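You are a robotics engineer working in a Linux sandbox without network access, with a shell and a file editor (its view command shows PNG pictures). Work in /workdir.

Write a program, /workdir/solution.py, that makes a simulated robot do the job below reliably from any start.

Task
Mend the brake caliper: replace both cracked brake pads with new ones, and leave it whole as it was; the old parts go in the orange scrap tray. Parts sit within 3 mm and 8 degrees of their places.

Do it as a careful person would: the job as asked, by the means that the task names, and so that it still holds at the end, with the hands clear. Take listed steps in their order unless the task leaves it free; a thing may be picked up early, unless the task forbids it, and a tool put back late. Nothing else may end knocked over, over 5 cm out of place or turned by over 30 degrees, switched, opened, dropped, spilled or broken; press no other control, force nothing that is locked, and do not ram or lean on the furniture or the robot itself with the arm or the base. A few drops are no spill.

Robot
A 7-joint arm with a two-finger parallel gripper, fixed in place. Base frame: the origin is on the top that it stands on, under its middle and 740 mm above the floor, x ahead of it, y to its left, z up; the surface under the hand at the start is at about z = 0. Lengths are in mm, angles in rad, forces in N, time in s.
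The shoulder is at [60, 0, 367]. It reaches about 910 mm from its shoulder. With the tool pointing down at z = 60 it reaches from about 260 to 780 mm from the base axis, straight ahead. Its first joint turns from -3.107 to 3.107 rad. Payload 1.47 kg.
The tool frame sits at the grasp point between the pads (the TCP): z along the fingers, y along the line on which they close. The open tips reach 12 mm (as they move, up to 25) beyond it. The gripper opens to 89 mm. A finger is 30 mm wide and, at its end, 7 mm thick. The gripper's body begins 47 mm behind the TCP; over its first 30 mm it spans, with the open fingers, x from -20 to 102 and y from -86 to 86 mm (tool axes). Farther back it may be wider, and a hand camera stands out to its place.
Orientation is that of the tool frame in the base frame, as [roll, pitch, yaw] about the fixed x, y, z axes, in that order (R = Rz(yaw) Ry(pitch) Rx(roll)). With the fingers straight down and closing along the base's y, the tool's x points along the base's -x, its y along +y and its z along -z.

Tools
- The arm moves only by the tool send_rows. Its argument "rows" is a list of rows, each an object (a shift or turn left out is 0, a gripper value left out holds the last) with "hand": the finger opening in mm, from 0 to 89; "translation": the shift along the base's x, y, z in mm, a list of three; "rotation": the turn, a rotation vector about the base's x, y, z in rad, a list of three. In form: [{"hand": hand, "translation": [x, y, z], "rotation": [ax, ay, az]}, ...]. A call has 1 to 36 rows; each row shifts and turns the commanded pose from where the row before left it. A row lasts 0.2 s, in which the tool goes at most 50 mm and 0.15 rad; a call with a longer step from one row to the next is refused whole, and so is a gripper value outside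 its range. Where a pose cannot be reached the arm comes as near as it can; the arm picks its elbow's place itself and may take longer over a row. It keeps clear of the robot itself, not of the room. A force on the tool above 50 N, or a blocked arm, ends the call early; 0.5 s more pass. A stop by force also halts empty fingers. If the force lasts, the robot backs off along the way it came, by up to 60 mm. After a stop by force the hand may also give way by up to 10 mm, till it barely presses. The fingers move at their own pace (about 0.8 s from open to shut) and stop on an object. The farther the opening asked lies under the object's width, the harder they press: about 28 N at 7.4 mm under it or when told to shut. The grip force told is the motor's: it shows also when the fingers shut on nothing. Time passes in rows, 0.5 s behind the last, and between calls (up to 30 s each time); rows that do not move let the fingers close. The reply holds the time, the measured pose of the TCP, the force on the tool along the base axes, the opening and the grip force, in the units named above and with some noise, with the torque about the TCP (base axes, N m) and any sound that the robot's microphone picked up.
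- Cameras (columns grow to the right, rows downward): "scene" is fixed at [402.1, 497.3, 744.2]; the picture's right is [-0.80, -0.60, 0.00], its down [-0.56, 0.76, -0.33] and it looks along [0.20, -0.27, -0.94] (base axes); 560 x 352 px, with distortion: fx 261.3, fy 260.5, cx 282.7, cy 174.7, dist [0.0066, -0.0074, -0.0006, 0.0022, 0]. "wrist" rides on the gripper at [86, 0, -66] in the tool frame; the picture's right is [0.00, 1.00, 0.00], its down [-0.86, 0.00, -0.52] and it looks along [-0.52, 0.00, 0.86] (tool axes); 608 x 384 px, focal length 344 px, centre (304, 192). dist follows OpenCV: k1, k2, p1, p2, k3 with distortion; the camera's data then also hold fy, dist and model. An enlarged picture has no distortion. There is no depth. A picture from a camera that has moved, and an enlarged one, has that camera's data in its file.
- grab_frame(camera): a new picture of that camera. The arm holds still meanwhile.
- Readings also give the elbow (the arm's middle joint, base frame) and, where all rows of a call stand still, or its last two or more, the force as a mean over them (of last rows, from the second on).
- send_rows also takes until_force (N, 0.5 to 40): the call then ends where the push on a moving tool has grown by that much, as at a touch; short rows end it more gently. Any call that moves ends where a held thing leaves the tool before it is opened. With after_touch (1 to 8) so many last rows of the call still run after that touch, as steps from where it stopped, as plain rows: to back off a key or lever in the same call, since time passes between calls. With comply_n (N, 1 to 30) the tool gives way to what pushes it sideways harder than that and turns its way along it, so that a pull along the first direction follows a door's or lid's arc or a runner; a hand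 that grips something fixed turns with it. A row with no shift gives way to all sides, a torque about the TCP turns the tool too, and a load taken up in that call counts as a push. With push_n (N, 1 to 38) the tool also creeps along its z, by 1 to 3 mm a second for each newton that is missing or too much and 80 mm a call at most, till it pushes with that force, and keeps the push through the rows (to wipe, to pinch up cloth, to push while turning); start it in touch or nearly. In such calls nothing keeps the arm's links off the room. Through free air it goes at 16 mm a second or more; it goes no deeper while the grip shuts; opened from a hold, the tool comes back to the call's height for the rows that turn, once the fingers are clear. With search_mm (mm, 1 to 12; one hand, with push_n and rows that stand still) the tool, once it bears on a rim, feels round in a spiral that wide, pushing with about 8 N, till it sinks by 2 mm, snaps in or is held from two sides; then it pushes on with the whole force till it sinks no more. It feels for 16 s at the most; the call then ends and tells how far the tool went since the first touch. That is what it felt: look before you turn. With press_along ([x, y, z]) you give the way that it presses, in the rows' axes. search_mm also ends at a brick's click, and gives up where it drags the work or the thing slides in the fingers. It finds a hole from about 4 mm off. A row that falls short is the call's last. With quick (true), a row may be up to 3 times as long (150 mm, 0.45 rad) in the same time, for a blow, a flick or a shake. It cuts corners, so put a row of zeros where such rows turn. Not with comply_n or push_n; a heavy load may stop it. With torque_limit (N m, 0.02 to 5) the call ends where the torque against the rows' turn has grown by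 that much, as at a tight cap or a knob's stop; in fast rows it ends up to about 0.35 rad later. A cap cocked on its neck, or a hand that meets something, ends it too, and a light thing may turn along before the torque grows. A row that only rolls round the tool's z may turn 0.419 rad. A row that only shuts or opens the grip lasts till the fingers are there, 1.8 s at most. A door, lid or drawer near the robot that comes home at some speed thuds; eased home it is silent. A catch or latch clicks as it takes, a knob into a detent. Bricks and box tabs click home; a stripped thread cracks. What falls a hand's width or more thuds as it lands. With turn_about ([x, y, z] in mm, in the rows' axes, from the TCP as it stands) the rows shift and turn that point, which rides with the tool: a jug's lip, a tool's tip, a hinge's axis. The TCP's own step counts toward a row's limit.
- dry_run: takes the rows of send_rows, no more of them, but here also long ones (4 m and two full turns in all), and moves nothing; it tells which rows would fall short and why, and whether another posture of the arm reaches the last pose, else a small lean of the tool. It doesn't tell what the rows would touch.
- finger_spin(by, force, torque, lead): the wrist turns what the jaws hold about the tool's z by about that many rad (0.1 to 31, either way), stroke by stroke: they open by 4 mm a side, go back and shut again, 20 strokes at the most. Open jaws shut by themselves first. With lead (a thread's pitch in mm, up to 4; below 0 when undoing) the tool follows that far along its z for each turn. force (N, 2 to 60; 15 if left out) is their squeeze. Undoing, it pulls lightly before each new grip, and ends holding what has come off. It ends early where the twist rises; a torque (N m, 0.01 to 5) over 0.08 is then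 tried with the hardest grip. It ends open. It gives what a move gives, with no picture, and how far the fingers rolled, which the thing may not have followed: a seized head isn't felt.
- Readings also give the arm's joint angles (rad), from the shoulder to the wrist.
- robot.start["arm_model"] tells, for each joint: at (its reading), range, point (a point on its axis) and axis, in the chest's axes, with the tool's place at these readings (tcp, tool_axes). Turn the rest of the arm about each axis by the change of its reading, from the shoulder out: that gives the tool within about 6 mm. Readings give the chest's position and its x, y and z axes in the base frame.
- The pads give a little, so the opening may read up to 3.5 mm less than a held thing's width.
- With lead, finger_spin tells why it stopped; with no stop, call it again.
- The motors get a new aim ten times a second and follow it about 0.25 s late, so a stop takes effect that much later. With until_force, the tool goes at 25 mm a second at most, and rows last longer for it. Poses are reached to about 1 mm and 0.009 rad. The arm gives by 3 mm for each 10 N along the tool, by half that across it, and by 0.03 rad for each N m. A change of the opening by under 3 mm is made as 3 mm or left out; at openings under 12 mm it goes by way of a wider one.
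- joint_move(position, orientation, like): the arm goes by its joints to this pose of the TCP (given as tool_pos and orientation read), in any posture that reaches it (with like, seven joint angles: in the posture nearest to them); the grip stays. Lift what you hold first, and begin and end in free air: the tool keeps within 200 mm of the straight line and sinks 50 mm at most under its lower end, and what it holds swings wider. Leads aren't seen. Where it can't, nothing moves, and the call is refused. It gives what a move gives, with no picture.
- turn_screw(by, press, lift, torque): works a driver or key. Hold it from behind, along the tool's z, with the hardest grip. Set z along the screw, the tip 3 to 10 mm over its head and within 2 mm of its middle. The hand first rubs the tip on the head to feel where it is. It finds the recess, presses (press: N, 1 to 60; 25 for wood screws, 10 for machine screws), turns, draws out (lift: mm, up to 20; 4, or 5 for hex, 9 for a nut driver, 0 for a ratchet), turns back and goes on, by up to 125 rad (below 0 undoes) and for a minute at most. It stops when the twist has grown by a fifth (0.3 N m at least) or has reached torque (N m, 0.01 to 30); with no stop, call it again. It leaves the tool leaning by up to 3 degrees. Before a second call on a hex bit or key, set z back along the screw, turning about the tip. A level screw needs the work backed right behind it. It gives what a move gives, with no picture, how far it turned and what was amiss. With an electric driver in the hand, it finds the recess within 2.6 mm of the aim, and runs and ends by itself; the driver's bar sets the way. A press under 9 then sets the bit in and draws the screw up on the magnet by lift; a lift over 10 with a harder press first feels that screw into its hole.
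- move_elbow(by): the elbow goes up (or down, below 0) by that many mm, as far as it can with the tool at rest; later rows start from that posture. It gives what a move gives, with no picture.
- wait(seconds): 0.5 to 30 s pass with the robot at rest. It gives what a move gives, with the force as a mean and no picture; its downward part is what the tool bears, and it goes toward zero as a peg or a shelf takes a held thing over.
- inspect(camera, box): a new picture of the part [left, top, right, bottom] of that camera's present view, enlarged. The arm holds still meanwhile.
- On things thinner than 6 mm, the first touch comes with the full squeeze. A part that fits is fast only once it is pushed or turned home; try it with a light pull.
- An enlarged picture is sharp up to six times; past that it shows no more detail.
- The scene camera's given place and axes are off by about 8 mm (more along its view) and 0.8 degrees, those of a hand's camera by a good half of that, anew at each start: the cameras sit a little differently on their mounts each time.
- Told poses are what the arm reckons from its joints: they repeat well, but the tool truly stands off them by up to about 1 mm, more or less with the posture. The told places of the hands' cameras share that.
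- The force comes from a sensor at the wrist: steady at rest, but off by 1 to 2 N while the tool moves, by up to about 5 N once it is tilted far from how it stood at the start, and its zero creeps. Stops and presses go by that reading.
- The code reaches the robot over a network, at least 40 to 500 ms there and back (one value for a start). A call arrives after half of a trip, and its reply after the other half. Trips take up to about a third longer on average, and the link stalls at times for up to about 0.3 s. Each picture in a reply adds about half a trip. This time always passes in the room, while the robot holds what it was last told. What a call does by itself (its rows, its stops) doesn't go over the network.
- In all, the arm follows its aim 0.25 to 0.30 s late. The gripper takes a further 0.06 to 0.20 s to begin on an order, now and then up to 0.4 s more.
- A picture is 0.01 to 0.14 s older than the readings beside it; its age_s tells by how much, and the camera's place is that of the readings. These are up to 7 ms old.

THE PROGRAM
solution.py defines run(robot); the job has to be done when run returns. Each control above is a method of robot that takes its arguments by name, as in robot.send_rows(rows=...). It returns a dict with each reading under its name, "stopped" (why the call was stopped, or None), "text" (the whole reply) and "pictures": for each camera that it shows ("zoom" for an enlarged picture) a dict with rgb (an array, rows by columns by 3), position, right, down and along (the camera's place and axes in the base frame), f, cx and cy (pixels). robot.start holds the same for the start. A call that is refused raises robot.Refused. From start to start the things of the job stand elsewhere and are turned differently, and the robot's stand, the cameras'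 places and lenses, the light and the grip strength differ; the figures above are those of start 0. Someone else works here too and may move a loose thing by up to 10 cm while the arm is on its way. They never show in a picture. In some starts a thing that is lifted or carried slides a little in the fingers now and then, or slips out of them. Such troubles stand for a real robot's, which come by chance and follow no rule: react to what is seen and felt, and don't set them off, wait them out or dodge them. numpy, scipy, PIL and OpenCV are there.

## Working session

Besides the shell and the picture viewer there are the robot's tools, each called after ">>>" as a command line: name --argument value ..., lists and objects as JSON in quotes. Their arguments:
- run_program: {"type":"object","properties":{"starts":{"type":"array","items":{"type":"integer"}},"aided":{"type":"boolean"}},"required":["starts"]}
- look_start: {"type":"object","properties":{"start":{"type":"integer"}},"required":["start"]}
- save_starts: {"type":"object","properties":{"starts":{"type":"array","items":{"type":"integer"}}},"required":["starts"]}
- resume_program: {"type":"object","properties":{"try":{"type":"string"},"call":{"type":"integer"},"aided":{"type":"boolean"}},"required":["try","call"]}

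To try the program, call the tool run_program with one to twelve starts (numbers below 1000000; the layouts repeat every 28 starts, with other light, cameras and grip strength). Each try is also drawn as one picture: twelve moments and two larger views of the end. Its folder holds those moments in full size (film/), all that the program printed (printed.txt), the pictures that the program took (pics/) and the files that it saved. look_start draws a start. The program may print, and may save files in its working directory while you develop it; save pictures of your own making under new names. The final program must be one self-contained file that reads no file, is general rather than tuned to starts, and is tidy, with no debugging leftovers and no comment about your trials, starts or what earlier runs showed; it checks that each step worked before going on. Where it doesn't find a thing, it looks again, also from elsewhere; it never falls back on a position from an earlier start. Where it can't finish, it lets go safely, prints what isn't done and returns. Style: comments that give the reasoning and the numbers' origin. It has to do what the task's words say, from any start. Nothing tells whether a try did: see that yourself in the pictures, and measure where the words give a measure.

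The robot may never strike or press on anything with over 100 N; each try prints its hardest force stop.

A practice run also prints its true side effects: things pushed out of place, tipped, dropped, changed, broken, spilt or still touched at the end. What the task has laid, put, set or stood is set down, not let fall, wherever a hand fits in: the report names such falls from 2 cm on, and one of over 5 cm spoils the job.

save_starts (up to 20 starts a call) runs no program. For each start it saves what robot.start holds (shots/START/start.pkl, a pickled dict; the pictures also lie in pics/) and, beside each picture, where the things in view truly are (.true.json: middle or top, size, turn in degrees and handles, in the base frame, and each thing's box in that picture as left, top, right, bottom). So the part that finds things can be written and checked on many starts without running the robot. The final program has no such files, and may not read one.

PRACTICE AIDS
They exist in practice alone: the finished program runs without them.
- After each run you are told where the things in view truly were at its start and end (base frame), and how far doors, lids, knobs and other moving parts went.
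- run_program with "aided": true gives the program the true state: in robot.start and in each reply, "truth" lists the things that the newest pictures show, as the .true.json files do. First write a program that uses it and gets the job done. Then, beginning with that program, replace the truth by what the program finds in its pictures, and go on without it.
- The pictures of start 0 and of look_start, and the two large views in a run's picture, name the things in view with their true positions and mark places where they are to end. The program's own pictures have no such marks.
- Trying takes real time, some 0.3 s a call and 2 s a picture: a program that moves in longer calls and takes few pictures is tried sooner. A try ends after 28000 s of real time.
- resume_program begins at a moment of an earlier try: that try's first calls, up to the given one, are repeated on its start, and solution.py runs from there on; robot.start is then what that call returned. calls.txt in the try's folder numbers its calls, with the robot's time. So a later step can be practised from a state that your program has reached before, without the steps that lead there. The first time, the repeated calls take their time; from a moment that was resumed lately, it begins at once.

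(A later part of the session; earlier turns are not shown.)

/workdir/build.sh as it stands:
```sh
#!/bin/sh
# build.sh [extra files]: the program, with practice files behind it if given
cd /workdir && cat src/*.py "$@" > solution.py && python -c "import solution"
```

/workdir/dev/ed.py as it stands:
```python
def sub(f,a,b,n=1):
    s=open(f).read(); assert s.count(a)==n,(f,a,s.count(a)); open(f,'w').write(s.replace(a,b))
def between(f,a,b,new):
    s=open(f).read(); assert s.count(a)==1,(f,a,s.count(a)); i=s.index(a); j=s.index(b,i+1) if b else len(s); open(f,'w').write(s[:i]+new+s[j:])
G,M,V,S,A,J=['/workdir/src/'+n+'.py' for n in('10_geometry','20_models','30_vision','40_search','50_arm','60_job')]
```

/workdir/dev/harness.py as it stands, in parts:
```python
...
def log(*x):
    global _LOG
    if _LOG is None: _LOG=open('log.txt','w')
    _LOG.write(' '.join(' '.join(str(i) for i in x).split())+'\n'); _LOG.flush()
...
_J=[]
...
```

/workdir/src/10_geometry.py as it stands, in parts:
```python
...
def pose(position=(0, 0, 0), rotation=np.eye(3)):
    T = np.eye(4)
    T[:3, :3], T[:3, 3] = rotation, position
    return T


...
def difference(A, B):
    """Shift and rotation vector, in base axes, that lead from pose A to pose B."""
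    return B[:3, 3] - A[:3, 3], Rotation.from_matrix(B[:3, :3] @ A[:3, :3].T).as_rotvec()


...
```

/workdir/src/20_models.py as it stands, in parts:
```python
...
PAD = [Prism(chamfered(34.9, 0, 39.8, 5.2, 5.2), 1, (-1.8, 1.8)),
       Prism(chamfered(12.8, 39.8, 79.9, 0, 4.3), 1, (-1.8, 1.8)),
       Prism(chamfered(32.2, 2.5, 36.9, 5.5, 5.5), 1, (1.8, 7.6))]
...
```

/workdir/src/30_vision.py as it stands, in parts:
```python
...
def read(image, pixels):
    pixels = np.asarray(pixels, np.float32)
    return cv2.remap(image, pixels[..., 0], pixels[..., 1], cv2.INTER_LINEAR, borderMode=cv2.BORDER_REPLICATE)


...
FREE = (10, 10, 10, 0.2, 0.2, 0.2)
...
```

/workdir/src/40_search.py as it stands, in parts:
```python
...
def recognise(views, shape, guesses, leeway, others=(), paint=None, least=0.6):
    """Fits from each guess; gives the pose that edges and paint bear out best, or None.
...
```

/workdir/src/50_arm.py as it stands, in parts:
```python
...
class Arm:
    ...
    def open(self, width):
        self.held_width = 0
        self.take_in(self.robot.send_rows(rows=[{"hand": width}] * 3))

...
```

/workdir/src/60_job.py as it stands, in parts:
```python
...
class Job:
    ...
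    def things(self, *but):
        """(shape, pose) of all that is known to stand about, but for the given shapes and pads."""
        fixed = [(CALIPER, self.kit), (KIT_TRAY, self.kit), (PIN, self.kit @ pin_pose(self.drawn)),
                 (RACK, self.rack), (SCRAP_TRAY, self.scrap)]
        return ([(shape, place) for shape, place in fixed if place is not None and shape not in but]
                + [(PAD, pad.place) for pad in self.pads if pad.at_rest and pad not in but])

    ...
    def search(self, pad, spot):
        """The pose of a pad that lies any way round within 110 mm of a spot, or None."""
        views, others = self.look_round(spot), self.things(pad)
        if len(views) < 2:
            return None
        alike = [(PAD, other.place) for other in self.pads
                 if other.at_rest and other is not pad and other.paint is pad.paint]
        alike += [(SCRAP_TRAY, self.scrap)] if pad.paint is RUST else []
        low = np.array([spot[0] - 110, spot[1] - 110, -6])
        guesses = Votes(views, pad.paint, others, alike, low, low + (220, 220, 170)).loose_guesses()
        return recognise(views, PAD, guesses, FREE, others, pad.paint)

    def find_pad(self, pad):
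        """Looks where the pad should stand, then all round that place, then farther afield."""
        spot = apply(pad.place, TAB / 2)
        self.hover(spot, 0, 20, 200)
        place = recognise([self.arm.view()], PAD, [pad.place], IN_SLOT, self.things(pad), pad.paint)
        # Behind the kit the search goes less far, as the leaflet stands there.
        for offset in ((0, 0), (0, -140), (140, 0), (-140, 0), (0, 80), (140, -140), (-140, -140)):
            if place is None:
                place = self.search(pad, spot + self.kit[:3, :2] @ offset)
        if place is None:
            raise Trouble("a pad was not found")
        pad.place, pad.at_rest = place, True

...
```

>>> run_program --starts '[2,5,10,13,16,17,18,19]' --aided true

```text
start 2: the program ran to its end; ended at 313 s after 183 calls; force stops 0; side effects: none; picture: runs/015_start2/film.png
truly, at the start (base frame, mm): new brake pad middle [185.0, 201.0, 52.0], turned 0.0 degrees; new brake pad middle [185.0, 259.0, 52.0], turned 180.0 degrees; pad pin middle [370.0, 222.0, 90.0], turned 0.0 degrees; cracked brake pad middle [370.0, 223.0, 78.0], turned 0.0 degrees; cracked brake pad middle [370.0, 237.0, 78.0], turned 180.0 degrees; scrap top [555.0, 230.0, 8.0], turned 0.0 degrees; leaflet middle [434.0, 495.0, 133.0], turned 2.0 degrees; brake caliper middle [370.0, 230.0, 51.0], turned 0.0 degrees; grey job tray middle [370.0, 230.0, 6.0], turned 0.0 degrees; pad rack middle [185.0, 230.0, 16.0], turned 0.0 degrees; orange scrap tray middle [555.0, 230.0, 17.0], turned 0.0 degrees
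truly, at the end (base frame, mm): new brake pad middle [371.0, 223.0, 78.0], turned 0.0 degrees; new brake pad middle [370.0, 237.0, 78.0], turned -180.0 degrees; pad pin middle [370.0, 222.0, 90.0], turned 0.0 degrees; cracked brake pad middle [556.0, 251.0, 13.0], turned 0.0 degrees; cracked brake pad middle [556.0, 204.0, 17.0], turned 180.0 degrees; scrap top [555.0, 230.0, 8.0], turned 0.0 degrees; brake caliper middle [370.0, 230.0, 51.0], turned 0.0 degrees; grey job tray middle [370.0, 230.0, 6.0], turned 0.0 degrees; leaflet middle [434.0, 495.0, 133.0], turned 2.0 degrees; pad rack middle [185.0, 230.0, 16.0], turned 0.0 degrees; orange scrap tray middle [555.0, 230.0, 17.0], turned 0.0 degrees
Done: both pads are replaced, the pin is home and the cracked pads are in the scrap tray.

start 5: the program ran to its end; ended at 277 s after 183 calls; force stops 0; side effects: none; picture: runs/015_start5/film.png
truly, at the start (base frame, mm): new brake pad middle [235.0, 201.0, 52.0], turned 0.0 degrees; new brake pad middle [235.0, 259.0, 52.0], turned 180.0 degrees; pad pin middle [420.0, 222.0, 90.0], turned 0.0 degrees; cracked brake pad middle [420.0, 223.0, 78.0], turned 0.0 degrees; cracked brake pad middle [420.0, 237.0, 78.0], turned 180.0 degrees; scrap top [605.0, 230.0, 8.0], turned 0.0 degrees; brake caliper middle [420.0, 230.0, 51.0], turned 0.0 degrees; grey job tray middle [420.0, 230.0, 6.0], turned 0.0 degrees
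truly, at the end (base frame, mm): new brake pad middle [420.0, 223.0, 78.0], turned 0.0 degrees; new brake pad middle [421.0, 237.0, 78.0], turned -180.0 degrees; pad pin middle [420.0, 222.0, 90.0], turned 0.0 degrees; cracked brake pad middle [606.0, 253.0, 13.0], turned 1.0 degrees; cracked brake pad middle [606.0, 213.0, 17.0], turned -179.0 degrees; scrap top [605.0, 230.0, 8.0], turned 0.0 degrees; brake caliper middle [420.0, 230.0, 51.0], turned 0.0 degrees; grey job tray middle [420.0, 230.0, 6.0], turned 0.0 degrees; pad rack middle [235.0, 230.0, 16.0], turned 0.0 degrees; orange scrap tray middle [605.0, 230.0, 17.0], turned 0.0 degrees; leaflet middle [523.0, 516.0, 133.0], turned -12.0 degrees
Done: both pads are replaced, the pin is home and the cracked pads are in the scrap tray.

start 10: the program ran to its end; ended at 247 s after 186 calls; force stops 0; side effects: none; picture: runs/015_start10/film.png
truly, at the start (base frame, mm): new brake pad middle [185.0, 201.0, 52.0], turned 0.0 degrees; new brake pad middle [185.0, 259.0, 52.0], turned 180.0 degrees; pad pin middle [370.0, 222.0, 90.0], turned 0.0 degrees; cracked brake pad middle [370.0, 223.0, 78.0], turned 0.0 degrees; cracked brake pad middle [370.0, 237.0, 78.0], turned 180.0 degrees; scrap top [555.0, 230.0, 8.0], turned 0.0 degrees; brake caliper middle [370.0, 230.0, 51.0], turned 0.0 degrees; orange scrap tray middle [555.0, 230.0, 17.0], turned 0.0 degrees; grey job tray middle [370.0, 230.0, 6.0], turned 0.0 degrees; adjuster nut middle [730.0, 36.0, 13.0], turned 0.0 degrees; inner release ramp middle [756.0, 97.0, 12.0], turned 155.0 degrees; pad rack middle [185.0, 230.0, 16.0], turned 0.0 degrees
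truly, at the end (base frame, mm): new brake pad middle [370.0, 223.0, 78.0], turned 0.0 degrees; new brake pad middle [370.0, 237.0, 78.0], turned -180.0 degrees; pad pin middle [370.0, 222.0, 90.0], turned 0.0 degrees; cracked brake pad middle [557.0, 251.0, 13.0], turned 1.0 degrees; cracked brake pad middle [554.0, 207.0, 17.0], turned -179.0 degrees; scrap top [555.0, 230.0, 8.0], turned 0.0 degrees; brake caliper middle [370.0, 230.0, 51.0], turned 0.0 degrees; grey job tray middle [370.0, 230.0, 6.0], turned 0.0 degrees; leaflet middle [412.0, 463.0, 133.0], turned -6.0 degrees; pad rack middle [185.0, 230.0, 16.0], turned 0.0 degrees; orange scrap tray middle [555.0, 230.0, 17.0], turned 0.0 degrees
Done: both pads are replaced, the pin is home and the cracked pads are in the scrap tray.

start 13: the program ran to its end; ended at 274 s after 183 calls; force stops 0; side effects: none; picture: runs/015_start13/film.png
truly, at the start (base frame, mm): new brake pad middle [235.0, 201.0, 52.0], turned 0.0 degrees; new brake pad middle [235.0, 259.0, 52.0], turned 180.0 degrees; pad pin middle [420.0, 222.0, 90.0], turned 0.0 degrees; cracked brake pad middle [420.0, 223.0, 78.0], turned 0.0 degrees; cracked brake pad middle [420.0, 237.0, 78.0], turned 180.0 degrees; scrap top [605.0, 230.0, 8.0], turned 0.0 degrees; yellow cloth middle [8.0, 316.0, 23.0], its own corners [[-89.0, 282.0, 1.0], [9.0, 366.0, 1.0], [121.0, 286.0, 1.0], [87.0, 313.0, 19.0]], 18% lying open; pad rack middle [235.0, 230.0, 16.0], turned 0.0 degrees; leaflet middle [460.0, 438.0, 133.0], turned 0.0 degrees; brake caliper middle [420.0, 230.0, 51.0], turned 0.0 degrees
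truly, at the end (base frame, mm): new brake pad middle [421.0, 223.0, 78.0], turned 0.0 degrees; new brake pad middle [420.0, 238.0, 78.0], turned -180.0 degrees; pad pin middle [420.0, 222.0, 90.0], turned 0.0 degrees; cracked brake pad middle [607.0, 253.0, 13.0], turned 0.0 degrees; cracked brake pad middle [607.0, 206.0, 17.0], turned 180.0 degrees; scrap top [605.0, 230.0, 8.0], turned 0.0 degrees; brake caliper middle [420.0, 230.0, 51.0], turned 0.0 degrees; leaflet middle [460.0, 438.0, 133.0], turned 0.0 degrees; grey job tray middle [420.0, 230.0, 6.0], turned 0.0 degrees; pad rack middle [235.0, 230.0, 16.0], turned 0.0 degrees; orange scrap tray middle [605.0, 230.0, 17.0], turned 0.0 degrees
Done: both pads are replaced, the pin is home and the cracked pads are in the scrap tray.

start 16: the program ran to its end; ended at 266 s after 183 calls; force stops 0; side effects: none; picture: runs/015_start16/film.png
truly, at the start (base frame, mm): new brake pad middle [235.0, 201.0, 52.0], turned 0.0 degrees; new brake pad middle [235.0, 259.0, 52.0], turned 180.0 degrees; pad pin middle [420.0, 222.0, 90.0], turned 0.0 degrees; cracked brake pad middle [420.0, 223.0, 78.0], turned 0.0 degrees; cracked brake pad middle [420.0, 237.0, 78.0], turned 180.0 degrees; scrap top [605.0, 230.0, 8.0], turned 0.0 degrees; leaflet middle [375.0, 447.0, 133.0], turned 2.0 degrees; brake caliper middle [420.0, 230.0, 51.0], turned 0.0 degrees; pad rack middle [235.0, 230.0, 16.0], turned 0.0 degrees; grey job tray middle [420.0, 230.0, 6.0], turned 0.0 degrees; yellow cloth middle [8.0, 316.0, 23.0], its own corners [[-89.0, 282.0, 1.0], [9.0, 366.0, 1.0], [121.0, 286.0, 1.0], [87.0, 313.0, 19.0]], 18% lying open; orange scrap tray middle [605.0, 230.0, 17.0],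 turned 0.0 degrees
truly, at the end (base frame, mm): new brake pad middle [420.0, 223.0, 78.0], turned 0.0 degrees; new brake pad middle [420.0, 237.0, 78.0], turned -180.0 degrees; pad pin middle [420.0, 222.0, 90.0], turned 0.0 degrees; cracked brake pad middle [607.0, 252.0, 13.0], turned 1.0 degrees; cracked brake pad middle [607.0, 209.0, 17.0], turned -180.0 degrees; scrap top [605.0, 230.0, 8.0], turned 0.0 degrees; brake caliper middle [420.0, 230.0, 51.0], turned 0.0 degrees; leaflet middle [375.0, 447.0, 133.0], turned 2.0 degrees; grey job tray middle [420.0, 230.0, 6.0], turned 0.0 degrees; pad rack middle [235.0, 230.0, 16.0], turned 0.0 degrees; orange scrap tray middle [605.0, 230.0, 17.0], turned 0.0 degrees
Done: both pads are replaced, the pin is home and the cracked pads are in the scrap tray.

start 17: the program ran to its end; ended at 234 s after 183 calls; force stops 0; side effects: none; picture: runs/015_start17/film.png
truly, at the start (base frame, mm): new brake pad middle [185.0, 201.0, 52.0], turned 0.0 degrees; new brake pad middle [185.0, 259.0, 52.0], turned 180.0 degrees; pad pin middle [370.0, 222.0, 90.0], turned 0.0 degrees; cracked brake pad middle [370.0, 223.0, 78.0], turned 0.0 degrees; cracked brake pad middle [370.0, 237.0, 78.0], turned 180.0 degrees; scrap top [555.0, 230.0, 8.0], turned 0.0 degrees; brake caliper middle [370.0, 230.0, 51.0], turned 0.0 degrees; grey job tray middle [370.0, 230.0, 6.0], turned 0.0 degrees; pad rack middle [185.0, 230.0, 16.0], turned 0.0 degrees; orange scrap tray middle [555.0, 230.0, 17.0], turned 0.0 degrees
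truly, at the end (base frame, mm): new brake pad middle [370.0, 223.0, 78.0], turned 0.0 degrees; new brake pad middle [370.0, 237.0, 78.0], turned 180.0 degrees; pad pin middle [370.0, 222.0, 90.0], turned 0.0 degrees; cracked brake pad middle [556.0, 252.0, 13.0], turned 1.0 degrees; cracked brake pad middle [557.0, 202.0, 17.0], turned -180.0 degrees; scrap top [555.0, 230.0, 8.0], turned 0.0 degrees; brake caliper middle [370.0, 230.0, 51.0], turned 0.0 degrees; grey job tray middle [370.0, 230.0, 6.0], turned 0.0 degrees; leaflet middle [463.0, 510.0, 133.0], turned -1.0 degrees; pad rack middle [185.0, 230.0, 16.0], turned 0.0 degrees; orange scrap tray middle [555.0, 230.0, 17.0], turned 0.0 degrees
Done: both pads are replaced, the pin is home and the cracked pads are in the scrap tray.

start 18: the program ran to its end; ended at 293 s after 183 calls; force stops 0; side effects: none; picture: runs/015_start18/film.png
truly, at the start (base frame, mm): new brake pad middle [235.0, 201.0, 52.0], turned 0.0 degrees; new brake pad middle [235.0, 259.0, 52.0], turned 180.0 degrees; pad pin middle [420.0, 222.0, 90.0], turned 0.0 degrees; cracked brake pad middle [420.0, 223.0, 78.0], turned 0.0 degrees; cracked brake pad middle [420.0, 237.0, 78.0], turned 180.0 degrees; scrap top [605.0, 230.0, 8.0], turned 0.0 degrees; leaflet middle [528.0, 481.0, 133.0], turned -6.0 degrees; brake caliper middle [420.0, 230.0, 51.0], turned 0.0 degrees; grey job tray middle [420.0, 230.0, 6.0], turned 0.0 degrees; pad rack middle [235.0, 230.0, 16.0], turned 0.0 degrees; orange scrap tray middle [605.0, 230.0, 17.0], turned 0.0 degrees
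truly, at the end (base frame, mm): new brake pad middle [420.0, 223.0, 78.0], turned 0.0 degrees; new brake pad middle [421.0, 237.0, 78.0], turned -180.0 degrees; pad pin middle [420.0, 222.0, 90.0], turned 0.0 degrees; cracked brake pad middle [607.0, 250.0, 13.0], turned 0.0 degrees; cracked brake pad middle [607.0, 208.0, 17.0], turned -179.0 degrees; scrap top [605.0, 230.0, 8.0], turned 0.0 degrees; brake caliper middle [420.0, 230.0, 51.0], turned 0.0 degrees; grey job tray middle [420.0, 230.0, 6.0], turned 0.0 degrees; leaflet middle [528.0, 481.0, 133.0], turned -6.0 degrees; pad rack middle [235.0, 230.0, 16.0], turned 0.0 degrees; orange scrap tray middle [605.0, 230.0, 17.0], turned 0.0 degrees
Done: both pads are replaced, the pin is home and the cracked pads are in the scrap tray.

start 19: the program ran to its end; ended at 257 s after 183 calls; force stops 0; side effects: none; picture: runs/015_start19/film.png
truly, at the start (base frame, mm): new brake pad middle [235.0, 201.0, 52.0], turned 0.0 degrees; new brake pad middle [235.0, 259.0, 52.0], turned 180.0 degrees; pad pin middle [420.0, 222.0, 90.0], turned 0.0 degrees; cracked brake pad middle [420.0, 223.0, 78.0], turned 0.0 degrees; cracked brake pad middle [420.0, 237.0, 78.0], turned 180.0 degrees; scrap top [605.0, 230.0, 8.0], turned 0.0 degrees; brake caliper middle [420.0, 230.0, 51.0], turned 0.0 degrees; grey job tray middle [420.0, 230.0, 6.0], turned 0.0 degrees; pad rack middle [235.0, 230.0, 16.0], turned 0.0 degrees; orange scrap tray middle [605.0, 230.0, 17.0], turned 0.0 degrees; leaflet middle [535.0, 518.0, 133.0], turned -17.0 degrees
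truly, at the end (base frame, mm): new brake pad middle [420.0, 223.0, 78.0], turned 0.0 degrees; new brake pad middle [420.0, 238.0, 78.0], turned -180.0 degrees; pad pin middle [420.0, 222.0, 90.0], turned 0.0 degrees; cracked brake pad middle [606.0, 249.0, 13.0], turned -1.0 degrees; cracked brake pad middle [607.0, 206.0, 17.0], turned -179.0 degrees; scrap top [605.0, 230.0, 8.0], turned 0.0 degrees; brake caliper middle [420.0, 230.0, 51.0], turned 0.0 degrees; grey job tray middle [420.0, 230.0, 6.0], turned 0.0 degrees; pad rack middle [235.0, 230.0, 16.0], turned 0.0 degrees; orange scrap tray middle [605.0, 230.0, 17.0], turned 0.0 degrees; leaflet middle [535.0, 518.0, 133.0], turned -17.0 degrees
Done: both pads are replaced, the pin is home and the cracked pads are in the scrap tray.
```

```bash
cd /workdir && python3 dev/sum.py 015 -v
```

```text
015_start2 Done 313  kit:80 pin:80,75,79,70 pad:91,93,80,74,90,92,88,94 held:81,83,80,87 scra:98,97,82,96,98,75 rack:91,86
015_start5 Done 277  kit:80 pin:76,76,78,75 pad:89,96,80,72,95,95,90,93 held:80,82,87,89 scra:96,97,90,96,98,72 rack:91,89
015_start10 Done 247  kit:--,83 pin:76,79,83,84 pad:88,84,75,67,87,92,88,93 held:88,87,86,86 scra:99,96,80,97,99,65 rack:86,92
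015_start13 Done 274  kit:73 pin:73,75,70,71 pad:86(c78),78,81,65,86,78,84,82 held:86,80,85,86 scra:99,98,69,97,98,75 rack:80,82
015_start16 Done 266  kit:76 pin:78,83,83,84 pad:83,92,81,65,94,95,90,93 held:86,91,86,93 scra:98,98,90,97,99,73 rack:91,88
015_start17 Done 234  kit:81 pin:81,64,86,80 pad:85,95,80,73,85,97,89,98 held:85,92,91,87 scra:97,95,81,96,97,87 rack:87,89
015_start18 Done 293  kit:82 pin:77,89,82,83 pad:88,97,82,67,96,94,86,97 held:88,88,89,87 scra:98,96,95,99,98,89 rack:93,95
015_start19 Done 257  kit:70 pin:78,71,72,76 pad:83,85,83,64,81,84,86,76 held:80,81,87,88 scra:98,97,75,99,97,82 rack:89,85
```

```bash
cd /workdir && for d in runs/015*; do echo -n "${d:9} "; grep -h "^held" $d/log.txt | sed 's/held//; s/swing //' | tr '\n' ' '; echo; done; sed -n '/== push_pin/,/== check/p' runs/015_start19/log.txt | cut -c1-150
```

```text
start10  [-0.2 -3.5 46.9] 1.2  [ 0.2 -4.3 46.8] 0.6  [ 0.1 -3. 46.7] 0.2  [-0.1 -4.1 46.7] 0.3 
start13  [-0.6 -3.3 47.4] 1.1  [ 0.5 -4.3 46.6] 0.6  [-0.4 -2.2 47.6] 0.6  [ 0.5 -5.3 47. ] -0.4 
start16  [-0. -4.5 46.3] 1.3  [-0. -4.6 46.8] -0.0  [-0.2 -2.5 46.5] 0.6  [ 0.2 -4.8 46.6] 0.2 
start17  [ 0.1 -3. 46.5] 1.8  [-0.1 -4.5 46.8] 0.5  [ 0. -3.2 46.7] 0.0  [-0.3 -4. 46.5] 0.0 
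start18  [-0.3 -3.2 54.5] 0.9  [ 0.3 -4.4 46.3] 0.3  [-0.5 -2.6 52.4] -0.2  [ 0.3 -5.3 46.9] 0.2 
start19  [ 0.2 -3.3 46.5] 0.8  [-0.2 -4.3 49.4] 1.2  [-0. -3.5 52.2] -1.0  [ 0.2 -4.2 46.3] -0.1 
start2  [ 0.1 -4. 47. ] 1.2  [-0. -4.8 46.1] 0.6  [ 0.2 -2.5 46.6] 0.4  [-0. -4.8 46.2] -0.1 
start5  [-0.1 -3.3 47.2] 1.2  [ 0.1 -4.5 47. ] 0.5  [-0.2 -3.3 46.9] 0.4  [-0.4 -4.7 46.7] 0.3 
== push_pin
== find_pin
160 joint t228 [ 0.3 -35. 189.9 0.2 -0.3 0. ] F [-0.1 0.9 0.1] op 37.5
162 grab_frame
> recognise PIN [ 0.6 -49. 88. 3.8 0. -0.2] e0.72 c1.00 0.3s
163 send_ t232 [ 0.3 -34.5 189.5 0.1 0.2 0. ] F [ 0.3 1.2 -0.2] op 28.4
164 send_ t233 [ 0.1 -100.4 155.5 3.9 0. 0.1] F [ 0.6 1.1 -0. ] op 28.4
165 send_ t234 [ -0.1 -100.8 135.4 3.7 0. 0.1] F [ 0.3 0.9 -0.2] op 28.4 touch=5
166 send_ t237 [ -0.1 -97.6 100.1 3.7 0. 0. ] F [ 0.6 0.7 -0.1] op 28.4 touch=5
167 send_ t239 [ -0.3 -97.5 100.1 3.7 0. 0.1] F [ 0.6 0.7 -0. ] op 15.9
168 send_ t240 [ -0.4 -97. 105.3 0.1 0. 0. ] F [-0.1 1.1 -0.1] op 15.9
169 send_ t243 [ 0.4 -47.1 104.8 -0.1 0.2 -0. ] F [ 0.3 -5.1 0.7] op 15.7 touch=8
TRUE cracked brake pad [187.3 -24.7 17. ] -179.0 90
170 send_ t245 [ 0.4 -47.1 104.8 -0.1 0.2 -0. ] F [0.3 0.9 0.2] op 28.4
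171 send_ t246 [ 0.1 -45. 145.4 0. 0. -0. ] F [-0.2 1. -0. ] op 28.4
== find_pin
172 send_ t247 [ 0. -44.6 189.8 0. 0. -0. ] F [ 0.6 0.4 -0. ] op 28.4
173 joint t248 [ -0. -35. 189.5 0. 0.1 -0. ] F [0.4 0.9 0.3] op 28.4
175 grab_frame
> recognise PIN [-0.6 0.8 89.8 -0. -0. 0.7] e0.76 c1.00 0.3s
== check
```

```bash
cd /workdir && python3 - <<'E'
exec(open('dev/ed.py').read())
sub(J,"IN_SLOT, self.things(pad), pad.paint)","IN_SLOT, self.things(pad), pad.paint, least=0.5)")
sub(J,"recognise(views, PAD, guesses, FREE, others, pad.paint)","recognise(views, PAD, [pad.place, *guesses], FREE, others, pad.paint)")
E
cat > dev/inject.py <<'E'

# ======== practice only: lets a pad fall at a random moment
_I={}
def HOOK(s,name,kw):
    if not _I:
        r=np.random.default_rng(int(abs(s.start['pictures']['scene']['position'][0])*1000)+SALT)
        _I.update(pad=r.choice(PADS),call=r.choice(CALLS),part=r.uniform(*PART),n=0,grips=-1,was=False,done=False); log('INJECT',_I)
    arm=_J[0].arm; holding=arm.held_width>20
    if holding and not _I['was']: _I['grips']+=1; _I['n']=0
    _I['was']=holding
    if _I['done'] or not holding or _I['grips']!=_I['pad'] or name not in('send_rows','joint_move'): return None
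    _I['n']+=1
    if _I['n']-1!=_I['call']: return None
    _I['done']=True
    if name=='send_rows': rows=kw['rows'][:max(1,round(len(kw['rows'])*_I['part']))]
    else:
        w,sp=difference(arm.pose,pose(kw['position'],Rotation.from_euler('xyz',kw['orientation']).as_matrix()))
        rows=[{'translation':(w*_I['part']/8).tolist(),'rotation':(sp*_I['part']/8).tolist()}]*8
    s.r.send_rows(rows=rows); s.r.send_rows(rows=[{'hand':30},{},{}]); log('INJECTED')
    return s.r.send_rows(rows=[{'hand':0},{}])
E
echo "SALT=0; PADS=[2,3]; CALLS=[0]; PART=(0.5,1)" > /tmp/plan.py; ./build.sh dev/harness.py dev/inject.py /tmp/plan.py
```

```text
(no output)
```

>>> run_program --starts '[20,21,22,24,25,26]' --aided true

```text
start 20: the program ran to its end; ended at 459 s after 241 calls; force stops 0; side effects: none; picture: runs/016_start20/film.png
truly, at the start (base frame, mm): new brake pad middle [235.0, 151.0, 52.0], turned 0.0 degrees; new brake pad middle [235.0, 209.0, 52.0], turned 180.0 degrees; pad pin middle [420.0, 172.0, 90.0], turned 0.0 degrees; cracked brake pad middle [420.0, 173.0, 78.0], turned 0.0 degrees; cracked brake pad middle [420.0, 187.0, 78.0], turned 180.0 degrees; scrap top [605.0, 180.0, 8.0], turned 0.0 degrees; pad rack middle [235.0, 180.0, 16.0], turned 0.0 degrees; yellow cloth middle [8.0, 266.0, 23.0], its own corners [[-89.0, 232.0, 1.0], [9.0, 316.0, 1.0], [121.0, 236.0, 1.0], [87.0, 263.0, 19.0]], 18% lying open; leaflet middle [448.0, 450.0, 133.0], turned -4.0 degrees; brake caliper middle [420.0, 180.0, 51.0], turned 0.0 degrees; grey job tray middle [420.0, 180.0, 6.0], turned 0.0 degrees
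truly, at the end (base frame, mm): new brake pad middle [420.0, 173.0, 78.0], turned 0.0 degrees; new brake pad middle [421.0, 187.0, 78.0], turned -180.0 degrees; pad pin middle [420.0, 172.0, 90.0], turned 0.0 degrees; cracked brake pad middle [605.0, 202.0, 13.0], turned 0.0 degrees; cracked brake pad middle [605.0, 160.0, 17.0], turned 180.0 degrees; scrap top [605.0, 180.0, 8.0], turned 0.0 degrees; brake caliper middle [420.0, 180.0, 51.0], turned 0.0 degrees; grey job tray middle [420.0, 180.0, 6.0], turned 0.0 degrees; leaflet middle [448.0, 450.0, 133.0], turned -4.0 degrees; pad rack middle [235.0, 180.0, 16.0], turned 0.0 degrees; orange scrap tray middle [605.0, 180.0, 17.0], turned 0.0 degrees
Done: both pads are replaced, the pin is home and the cracked pads are in the scrap tray.

start 21: the program ran to its end; ended at 584 s after 338 calls; force stops 0; side effects: none; picture: runs/016_start21/film.png
truly, at the start (base frame, mm): new brake pad middle [235.0, 201.0, 52.0], turned 0.0 degrees; new brake pad middle [235.0, 259.0, 52.0], turned 180.0 degrees; pad pin middle [420.0, 222.0, 90.0], turned 0.0 degrees; cracked brake pad middle [420.0, 223.0, 78.0], turned 0.0 degrees; cracked brake pad middle [420.0, 237.0, 78.0], turned 180.0 degrees; scrap top [605.0, 230.0, 8.0], turned 0.0 degrees; brake caliper middle [420.0, 230.0, 51.0], turned 0.0 degrees; grey job tray middle [420.0, 230.0, 6.0], turned 0.0 degrees; pad rack middle [235.0, 230.0, 16.0], turned 0.0 degrees; leaflet middle [415.0, 455.0, 133.0], turned -7.0 degrees; orange scrap tray middle [605.0, 230.0, 17.0], turned 0.0 degrees
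truly, at the end (base frame, mm): new brake pad middle [300.0, 271.0, 20.0], turned 153.0 degrees; new brake pad middle [420.0, 223.0, 98.0], turned 0.0 degrees; pad pin middle [420.0, 171.0, 87.0], turned 0.0 degrees; cracked brake pad middle [607.0, 250.0, 13.0], turned 0.0 degrees; cracked brake pad middle [607.0, 205.0, 17.0], turned -179.0 degrees; scrap top [605.0, 230.0, 8.0], turned 0.0 degrees; brake caliper middle [420.0, 230.0, 51.0], turned 0.0 degrees; grey job tray middle [420.0, 230.0, 6.0], turned 0.0 degrees; leaflet middle [415.0, 455.0, 133.0], turned -7.0 degrees; orange scrap tray middle [605.0, 230.0, 17.0], turned 0.0 degrees; pad rack middle [229.0, 230.0, 16.0], turned 2.0 degrees
Stopped: it found no way there; nothing moved. Not done: fit the back new pad; push the pin home; check the caliper.

start 22: the program ran to its end; ended at 303 s after 200 calls; force stops 0; side effects: none; picture: runs/016_start22/film.png
truly, at the start (base frame, mm): new brake pad middle [235.0, 151.0, 52.0], turned 0.0 degrees; new brake pad middle [235.0, 209.0, 52.0], turned 180.0 degrees; pad pin middle [420.0, 172.0, 90.0], turned 0.0 degrees; cracked brake pad middle [420.0, 173.0, 78.0], turned 0.0 degrees; cracked brake pad middle [420.0, 187.0, 78.0], turned 180.0 degrees; scrap top [605.0, 180.0, 8.0], turned 0.0 degrees; leaflet middle [343.0, 394.0, 133.0], turned 1.0 degrees; yellow cloth middle [8.0, 266.0, 23.0], its own corners [[-89.0, 232.0, 1.0], [9.0, 316.0, 1.0], [121.0, 236.0, 1.0], [87.0, 263.0, 19.0]], 18% lying open; pad rack middle [235.0, 180.0, 16.0], turned 0.0 degrees; brake caliper middle [420.0, 180.0, 51.0], turned 0.0 degrees
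truly, at the end (base frame, mm): new brake pad middle [420.0, 173.0, 78.0], turned 0.0 degrees; new brake pad middle [420.0, 187.0, 78.0], turned 180.0 degrees; pad pin middle [420.0, 172.0, 90.0], turned 0.0 degrees; cracked brake pad middle [605.0, 204.0, 13.0], turned 0.0 degrees; cracked brake pad middle [605.0, 167.0, 17.0], turned -180.0 degrees; scrap top [605.0, 180.0, 8.0], turned 0.0 degrees; brake caliper middle [420.0, 180.0, 51.0], turned 0.0 degrees; leaflet middle [343.0, 394.0, 133.0], turned 1.0 degrees; grey job tray middle [420.0, 180.0, 6.0], turned 0.0 degrees; pad rack middle [235.0, 179.0, 16.0], turned 0.0 degrees; orange scrap tray middle [605.0, 180.0, 17.0], turned 0.0 degrees
Done: both pads are replaced, the pin is home and the cracked pads are in the scrap tray.

start 24: the program ran to its end; ended at 337 s after 199 calls; force stops 0; side effects: none; picture: runs/016_start24/film.png
truly, at the start (base frame, mm): new brake pad middle [235.0, 201.0, 52.0], turned 0.0 degrees; new brake pad middle [235.0, 259.0, 52.0], turned 180.0 degrees; pad pin middle [420.0, 222.0, 90.0], turned 0.0 degrees; cracked brake pad middle [420.0, 223.0, 78.0], turned 0.0 degrees; cracked brake pad middle [420.0, 237.0, 78.0], turned 180.0 degrees; scrap top [605.0, 230.0, 8.0], turned 0.0 degrees; leaflet middle [351.0, 454.0, 133.0], turned -5.0 degrees; pad rack middle [235.0, 230.0, 16.0], turned 0.0 degrees; brake caliper middle [420.0, 230.0, 51.0], turned 0.0 degrees; grey job tray middle [420.0, 230.0, 6.0], turned 0.0 degrees; yellow cloth middle [8.0, 316.0, 23.0], its own corners [[-89.0, 282.0, 1.0], [9.0, 366.0, 1.0], [121.0, 286.0, 1.0], [87.0, 313.0, 19.0]], 18% lying open
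truly, at the end (base frame, mm): new brake pad middle [421.0, 223.0, 78.0], turned 0.0 degrees; new brake pad middle [421.0, 237.0, 78.0], turned -180.0 degrees; pad pin middle [420.0, 222.0, 90.0], turned 0.0 degrees; cracked brake pad middle [606.0, 250.0, 13.0], turned 0.0 degrees; cracked brake pad middle [607.0, 204.0, 17.0], turned -179.0 degrees; scrap top [605.0, 230.0, 8.0], turned 0.0 degrees; brake caliper middle [420.0, 230.0, 51.0], turned 0.0 degrees; grey job tray middle [420.0, 230.0, 6.0], turned 0.0 degrees; leaflet middle [351.0, 454.0, 133.0], turned -5.0 degrees; pad rack middle [235.0, 229.0, 16.0], turned 0.0 degrees; orange scrap tray middle [605.0, 230.0, 17.0], turned 0.0 degrees
Done: both pads are replaced, the pin is home and the cracked pads are in the scrap tray.

start 25: the program ran to its end; ended at 384 s after 241 calls; force stops 0; side effects: none; picture: runs/016_start25/film.png
truly, at the start (base frame, mm): new brake pad middle [235.0, 201.0, 52.0], turned 0.0 degrees; new brake pad middle [235.0, 259.0, 52.0], turned 180.0 degrees; pad pin middle [420.0, 222.0, 90.0], turned 0.0 degrees; cracked brake pad middle [420.0, 223.0, 78.0], turned 0.0 degrees; cracked brake pad middle [420.0, 237.0, 78.0], turned 180.0 degrees; scrap top [605.0, 230.0, 8.0], turned 0.0 degrees; pad rack middle [235.0, 230.0, 16.0], turned 0.0 degrees; leaflet middle [483.0, 520.0, 133.0], turned -3.0 degrees; brake caliper middle [420.0, 230.0, 51.0], turned 0.0 degrees; grey job tray middle [420.0, 230.0, 6.0], turned 0.0 degrees; yellow cloth middle [8.0, 316.0, 23.0], its own corners [[-89.0, 282.0, 1.0], [9.0, 366.0, 1.0], [121.0, 286.0, 1.0], [87.0, 313.0, 19.0]], 18% lying open
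truly, at the end (base frame, mm): new brake pad middle [421.0, 223.0, 78.0], turned 0.0 degrees; new brake pad middle [420.0, 237.0, 78.0], turned 180.0 degrees; pad pin middle [420.0, 222.0, 90.0], turned 0.0 degrees; cracked brake pad middle [606.0, 251.0, 13.0], turned -1.0 degrees; cracked brake pad middle [606.0, 205.0, 17.0], turned -179.0 degrees; scrap top [605.0, 230.0, 8.0], turned 0.0 degrees; brake caliper middle [420.0, 230.0, 51.0], turned 0.0 degrees; grey job tray middle [420.0, 230.0, 6.0], turned 0.0 degrees; leaflet middle [483.0, 520.0, 133.0], turned -3.0 degrees; pad rack middle [235.0, 231.0, 16.0], turned 0.0 degrees; orange scrap tray middle [605.0, 230.0, 17.0], turned 0.0 degrees
Done: both pads are replaced, the pin is home and the cracked pads are in the scrap tray.

start 26: the program ran to its end; ended at 329 s after 244 calls; force stops 0; side effects: none; picture: runs/016_start26/film.png
truly, at the start (base frame, mm): new brake pad middle [235.0, 201.0, 52.0], turned 0.0 degrees; new brake pad middle [235.0, 259.0, 52.0], turned 180.0 degrees; pad pin middle [420.0, 222.0, 90.0], turned 0.0 degrees; cracked brake pad middle [420.0, 223.0, 78.0], turned 0.0 degrees; cracked brake pad middle [420.0, 237.0, 78.0], turned 180.0 degrees; scrap top [605.0, 230.0, 8.0], turned 0.0 degrees; brake caliper middle [420.0, 230.0, 51.0], turned 0.0 degrees; grey job tray middle [420.0, 230.0, 6.0], turned 0.0 degrees; leaflet middle [402.0, 449.0, 133.0], turned 3.0 degrees; pad rack middle [235.0, 230.0, 16.0], turned 0.0 degrees; orange scrap tray middle [605.0, 230.0, 17.0], turned 0.0 degrees
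truly, at the end (base frame, mm): new brake pad middle [420.0, 223.0, 78.0], turned 0.0 degrees; new brake pad middle [420.0, 237.0, 78.0], turned 180.0 degrees; pad pin middle [420.0, 222.0, 90.0], turned 0.0 degrees; cracked brake pad middle [607.0, 248.0, 13.0], turned -1.0 degrees; cracked brake pad middle [606.0, 203.0, 17.0], turned -180.0 degrees; scrap top [605.0, 230.0, 8.0], turned 0.0 degrees; brake caliper middle [420.0, 230.0, 51.0], turned 0.0 degrees; leaflet middle [402.0, 449.0, 133.0], turned 3.0 degrees; grey job tray middle [420.0, 230.0, 6.0], turned 0.0 degrees; pad rack middle [235.0, 230.0, 16.0], turned 0.0 degrees; orange scrap tray middle [605.0, 230.0, 17.0], turned 0.0 degrees
Done: both pads are replaced, the pin is home and the cracked pads are in the scrap tray.
```

```bash
cd /workdir && python3 dev/sum.py 016; grep -A4 INJECTED runs/016*/log.txt | grep "TRUE new\|send_" | cut -c10-130
```

```text
016_start20 Done 458 {'slip': 1, 'search': 1, 'straighten': 1, 'pick': 1, 'held': 2, 'push': 1} kit79 pin70 pad-- held-- scra68 rack76 sear82
016_start21  it found no way there; nothing moved. Not done 584 {'slip': 1, 'search': 2, 'straighten': 2, 'pick': 2, 'held': 9, 'pin': -2, 'push': 1, 'refused': 1} kit79 pin73 pad-- held-- scra84 rack78 sear81
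016_start22 Done 303 {'slip': 1, 'pick': 1, 'push': 1} kit82 pin79 pad81 held81 scra84 rack87
016_start24 Done 336 {'slip': 1, 'pick': 1, 'push': 1} kit77 pin70 pad73 held86 scra80 rack84
016_start25 Done 384 {'slip': 1, 'search': 1, 'straighten': 1, 'pick': 1, 'held': 1, 'push': 1} kit79 pin75 pad-- held71 scra74 rack-- sear78
016_start26 Done 329 {'slip': 1, 'search': 1, 'straighten': 1, 'pick': 1, 'held': 1, 'push': 1} kit73 pin67 pad-- held-- scra72 rack-- sear73
start20/log.txt-143 send_ t264 [-185.3 33.8 113.5 2.5 0.1 0.2] F [ 0.2 0.2 -0.2] op 0.0 touch=8
start20/log.txt-TRUE new brake pad [-186. -11.5 30. ] 175.0 96
start20/log.txt-144 send_ t265 [-185.3 33.7 235.5 2.6 -0. 0.3] F [-0.1 0.4 0.2] op 0.0
start21/log.txt-143 send_ t218 [-185.1 34.5 128.6 2.5 -0.2 -0.3] F [-0. 0.2 -0.2] op 0.0 touch=8
start21/log.txt-TRUE new brake pad [-185.2 -20.3 34. ] 180.0 62
start22/log.txt-114 send_ t184 [-184.5 -32.9 114.2 -1.8 -0.1 0.2] F [-3.9 -1.4 14.4] op 19.5 touch=8
start22/log.txt-TRUE new brake pad [-183.8 -28.2 52. ] 0.0 4
start22/log.txt-TRUE new brake pad [-183.8 27.8 52. ] -180.0 2
start24/log.txt-143 send_ t247 [-185.1 33.6 132.1 2.3 -0. 0.2] F [ 0.1 -0.3 0.1] op 0.0 touch=8
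start24/log.txt-TRUE new brake pad [-187.3 27.9 52. ] 180.0 4
start25/log.txt-114 send_ t188 [-184.1 -34.9 113.2 -1.8 -0. 0.2] F [ 0. -0.2 -0.2] op 0.0 touch=8
start25/log.txt-TRUE new brake pad [-183.7 -0.5 45. ] 0.0 64
start25/log.txt-TRUE new brake pad [-184.8 33.5 52. ] 180.0 4
start26/log.txt-117 send_ t158 [-184.6 -34.6 112.9 -1.7 0.1 -0.1] F [-0.2 0.4 -0.3] op 0.0 touch=8
start26/log.txt-TRUE new brake pad [-183.6 0.2 45. ] 0.0 64
start26/log.txt-TRUE new brake pad [-183.6 34.2 52. ] -180.0 5
```

```bash
cd /workdir && cat > dev/lg.sh <<'E'
#!/bin/bash
# compact log from a pattern on
sed -n "/${2:-INJECTED}/,/${3:-== push_pin}/p" runs/$1/log.txt | grep -v "grab_frame\|inspect\|TRUE cracked\|TRUE scrap\|TRUE orange" | awk '/^==/{sec=$2} !((sec ~ /^(search|find_rack|find_pad|find_held|find_scrap)$/) && ($2=="joint"||$2=="send_"))' | sed 's/brake pad//; s/send_//; s/\[ /[/g; s/ \]/]/g; s/recognise //; s/\. / /g; s/-0 /0 /g; s/touch=/T/; s/ t[0-9]* / /' | cut -c1-130
E
chmod +x dev/lg.sh; dev/lg.sh 016_start21 | head -135
```

```text
INJECTED
143  [-185.1 34.5 128.6 2.5 -0.2 -0.3] F [0 0.2 -0.2] op 0.0 T8
TRUE new  [-185.2 -20.3 34.] 180.0 62
TRUE pad rack [-185.3 -1.3 16.] 0.0 0
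== after_slip
144  [-185.1 34.1 235.5 2.6 -0.3 -0.3] F [0.1 0 -0.2] op 0.0
TRUE new  [-0.3 -6.6 78.] 0.0 1
145  [-185.1 34.1 235.3 2.5 -0.2 -0.3] F [-0.2 -0.1 -0.2] op 38.1
== find_rack
> RACK [-185.1 -1 0 0 0 -0.1] e0.78 c1.00 0.2s
== find_pad
> PAD None 0.0s
== search
> PAD [-185.4 16.7 19.1 -0.1 -93.9 153.3] [-185.5 -20.2 34.6] e0.81 c0.98 0.9s
== pick
> plan_grip ('[-185.6 -39.4 60.6 0.1 -4.6 179.7]', 'tip in pad', '[0 9.4 56.9]', -60) 0.1s
165  [-185.6 71.1 234.5 0 -0.2 -0.3] F [-0.1 0.1 -0.2] op 38.1
166 joint [-185.8 -40.7 234.8 -0.2 -4.9 179.7] F [0 0.1 0.] op 38.1
167  [-185.8 -40.9 154.7 0.3 -4.6 179.7] F [-0.2 0.2 0.] op 38.1
168  [-185.7 -41.5 94.9 0.1 -4.6 179.7] F [0 0 -0.1] op 38.1 T5
169  [-185.6 -39 59.2 0.1 -4.6 179.7] F [0.1 0.3 -0.1] op 38.1 T5
170  [-185.5 -39 59.3 0.1 -4.6 179.7] F [0.1 0 0.5] op 26.0
171  [-186.2 -39.7 109.3 0.1 -4.4 179.8] F [0.2 -0.2 -1.4] op 26.0 T8
TRUE new  [-186.2 -21.3 84.] 180.0 62
172  [-186.3 -39.6 233.1 0.1 -4.4 179.8] F [-0.2 0.3 -1.3] op 26.0
TRUE new  [-186.2 -21.3 208.] 180.0 62
== straighten
173 joint [108.3 -9.8 234.9 0.1 -0.2 -90.2] F [-0.2 0.2 -1.4] op 26.0
TRUE new  [90.7 -9.3 209.] -90.0 59
174  [107.3 -10 168.7 15.7 -16 -88.8] F [-0.2 0.5 -1.8] op 26.0
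TRUE new  [-0.3 -6.6 78.] 0.0 1
TRUE new  [99.7 -10.3 138.] -90.0 39
175  [107.8 -10 108.1 15.8 -15.9 -88.8] F [-0.2 0.6 -1.7] op 26.0 T10
TRUE new  [100.7 -9.3 77.] -90.0 39
176  [92.8 -10.3 107.7 15.7 -16 -88.8] F [-0.3 0.9 -1.9] op 26.0 T10
TRUE new  [85.7 -10.3 77.] -90.0 39
177  [87.8 -9.7 112.9 12.8 -12.7 -89.3] F [1.9 0.7 -1.5] op 26.0 T10
TRUE new  [-0.3 -6.6 78.] 0.0 1
TRUE new  [79.7 -9.4 82.] -90.0 31
178  [81.7 -9.7 116.9 9.7 -9.3 -89.6] F [-0.1 0.4 -1.7] op 26.0 T10
TRUE new  [73.7 -9.4 87.] -90.0 18
179  [75.4 -10.1 119.6 6.6 -6.5 -89.8] F [1.5 0.5 -1.4] op 26.0 T10
TRUE new  [66.7 -9.4 90.] -90.0 10
180  [67.6 -10.3 121.1 3.3 -3.1 -89.9] F [0.6 0.4 -1.5] op 26.0 T10
TRUE new  [-0.3 -6.6 78.] 0.0 1
TRUE new  [58.7 -9.4 93.] -90.0 4
181  [62.1 -11.1 121.4 0.3 0 -90.1] F [4 -0.7 -2.4] op 26.0 T10
TRUE new  [52.7 -10.5 95.] -91.0 14
182  [75.2 -10 121 0 0.3 -89.9] F [-0.6 0.3 -1.4] op 26.0
TRUE new  [65.7 -9.4 94.] -91.0 14
183  [74.6 -10.5 233.9 -0.2 0 -89.9] F [-0.1 0.3 -1.9] op 26.0
TRUE new  [-0.3 -6.6 78.] 0.0 1
TRUE new  [64.7 -10.4 207.] -91.0 14
== find_held
TRUE new  [2.7 -8.6 208.] 20.0 14
TRUE new  [3.7 -8.6 209.] 19.0 14
TRUE new  [-0.3 -6.6 78.] 0.0 1
> PAD None 0.1s
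> PAD None 2.4s
TRUE new  [-3.3 -8.7 208.] -20.0 14
TRUE new  [-3.3 -8.7 209.] -20.0 14
> PAD None 0.1s
> PAD None 2.4s
TRUE new  [7.7 -5.6 208.] 49.0 14
TRUE new  [-0.3 -6.6 78.] 0.0 1
> PAD None 0.1s
> PAD None 2.7s
held [-0.1 6.9 53.9] swing 0.0
== lower_into_slot
== find_held
TRUE new  [2.7 -8.6 208.] 19.0 14
TRUE new  [3.7 -8.6 208.] 19.0 14
> PAD None 0.1s
> PAD [1.6 -3.9 167.5 6.3 2.1 18.3] [2.8 -5.2 207.6] e0.72 c0.75 2.5s
held [-1 9.6 42.9] swing 6.7
TRUE new  [0.7 10.4 210.] -179.0 7
TRUE new  [-0.3 -6.6 78.] 0.0 1
TRUE new  [0.7 10.4 168.] -179.0 7
TRUE new  [0.7 -6.6 78.] 0.0 1
TRUE new  [-0.3 10.4 111.] -179.0 7
TRUE new  [0.7 -6.6 78.] 0.0 2
TRUE new  [0.7 10.4 161.] -179.0 7
TRUE new  [0.7 10.4 209.] -179.0 7
== find_held
TRUE new  [3.7 -8.6 208.] 19.0 14
TRUE new  [0.7 -6.6 78.] 0.0 2
TRUE new  [3.7 -8.6 209.] 19.0 14
> PAD [1 -0.7 172 12.7 1.6 19.4] [2.6 -6.4 211.7] e0.71 c0.92 0.1s
held [-0.3 9.2 38.1] swing 12.6
TRUE new  [-0.3 10.4 212.] -180.0 1
TRUE new  [-0.3 10.4 163.] -180.0 1
TRUE new  [0.7 -6.6 78.] 0.0 2
TRUE new  [0.7 9.4 137.] -180.0 2
TRUE new  [-0.3 10.4 188.] -180.0 2
TRUE new  [0.7 9.4 211.] -180.0 2
== find_held
TRUE new  [0.7 -6.6 78.] 0.0 2
TRUE new  [3.7 -8.6 209.] 19.0 14
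TRUE new  [2.7 -8.6 208.] 19.0 14
TRUE new  [2.7 -8.6 209.] 19.0 14
> PAD None 0.1s
> PAD [0.2 -0.5 172.2 12.7 3.4 17.2] [2.9 -6 211.8] e0.72 c0.90 2.1s
TRUE new  [0.7 -6.6 78.] 0.0 2
held [-1.1 9.3 38.1] swing 13.2
TRUE new  [0.7 11.4 212.] -178.0 2
TRUE new  [0.7 11.4 164.] -178.0 2
TRUE new  [1.7 12.4 138.] -178.0 2
TRUE new  [0.7 -6.6 78.] 0.0 2
TRUE new  [0.7 11.4 187.] -178.0 2
TRUE new  [0.7 12.4 211.] -178.0 2
== find_held
TRUE new  [3.7 -8.6 209.] 19.0 15
TRUE new  [0.7 -6.6 78.] 0.0 2
> PAD None 0.1s
> PAD None 2.1s
TRUE new  [-2.3 -8.6 208.] -21.0 15
TRUE new  [-2.3 -8.6 209.] -21.0 15
> PAD None 0.1s
> PAD [-24.7 -86.1 133.3 -47.2 6.3 -18.9] [-15 -56.2 158.2] e0.95 c0.70 2.1s
held [15.9 3.3 135.6] swing -47.1
TRUE new  [-15.3 10.3 210.] -179.0 62
TRUE new  [0.7 -6.6 78.] 0.0 2
TRUE new  [-16.3 10.3 252.] -179.0 62
TRUE new  [-15.3 9.3 161.] -179.0 62
TRUE new  [-94.4 31 23.] -18.0 90
TRUE pad rack [-190.3 -0.3 16.] 2.0 0
TRUE new  [0.7 -6.6 78.] 0.0 2
== find_pad
> PAD None 0.0s
== search
> PAD [-105.8 -6.4 26.5 -89.1 14.5 -13.5] [-93.5 31.7 23.5] e0.85 c0.95 0.8s
== pick
> plan_grip ('[-85.1 57 45.5 -9.8 2.2 -17.7]', 'tip in pad', '[0 4.7 62.5]', -80) 0.2s
256  [0 50.4 235 -0.1 -0.1 -0.1] F [-0.2 0.4 0.] op 37.5
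257 joint [-83.3 62.4 235 -9.6 2.2 -17.8] F [0.2 0.3 -0.3] op 37.5
```

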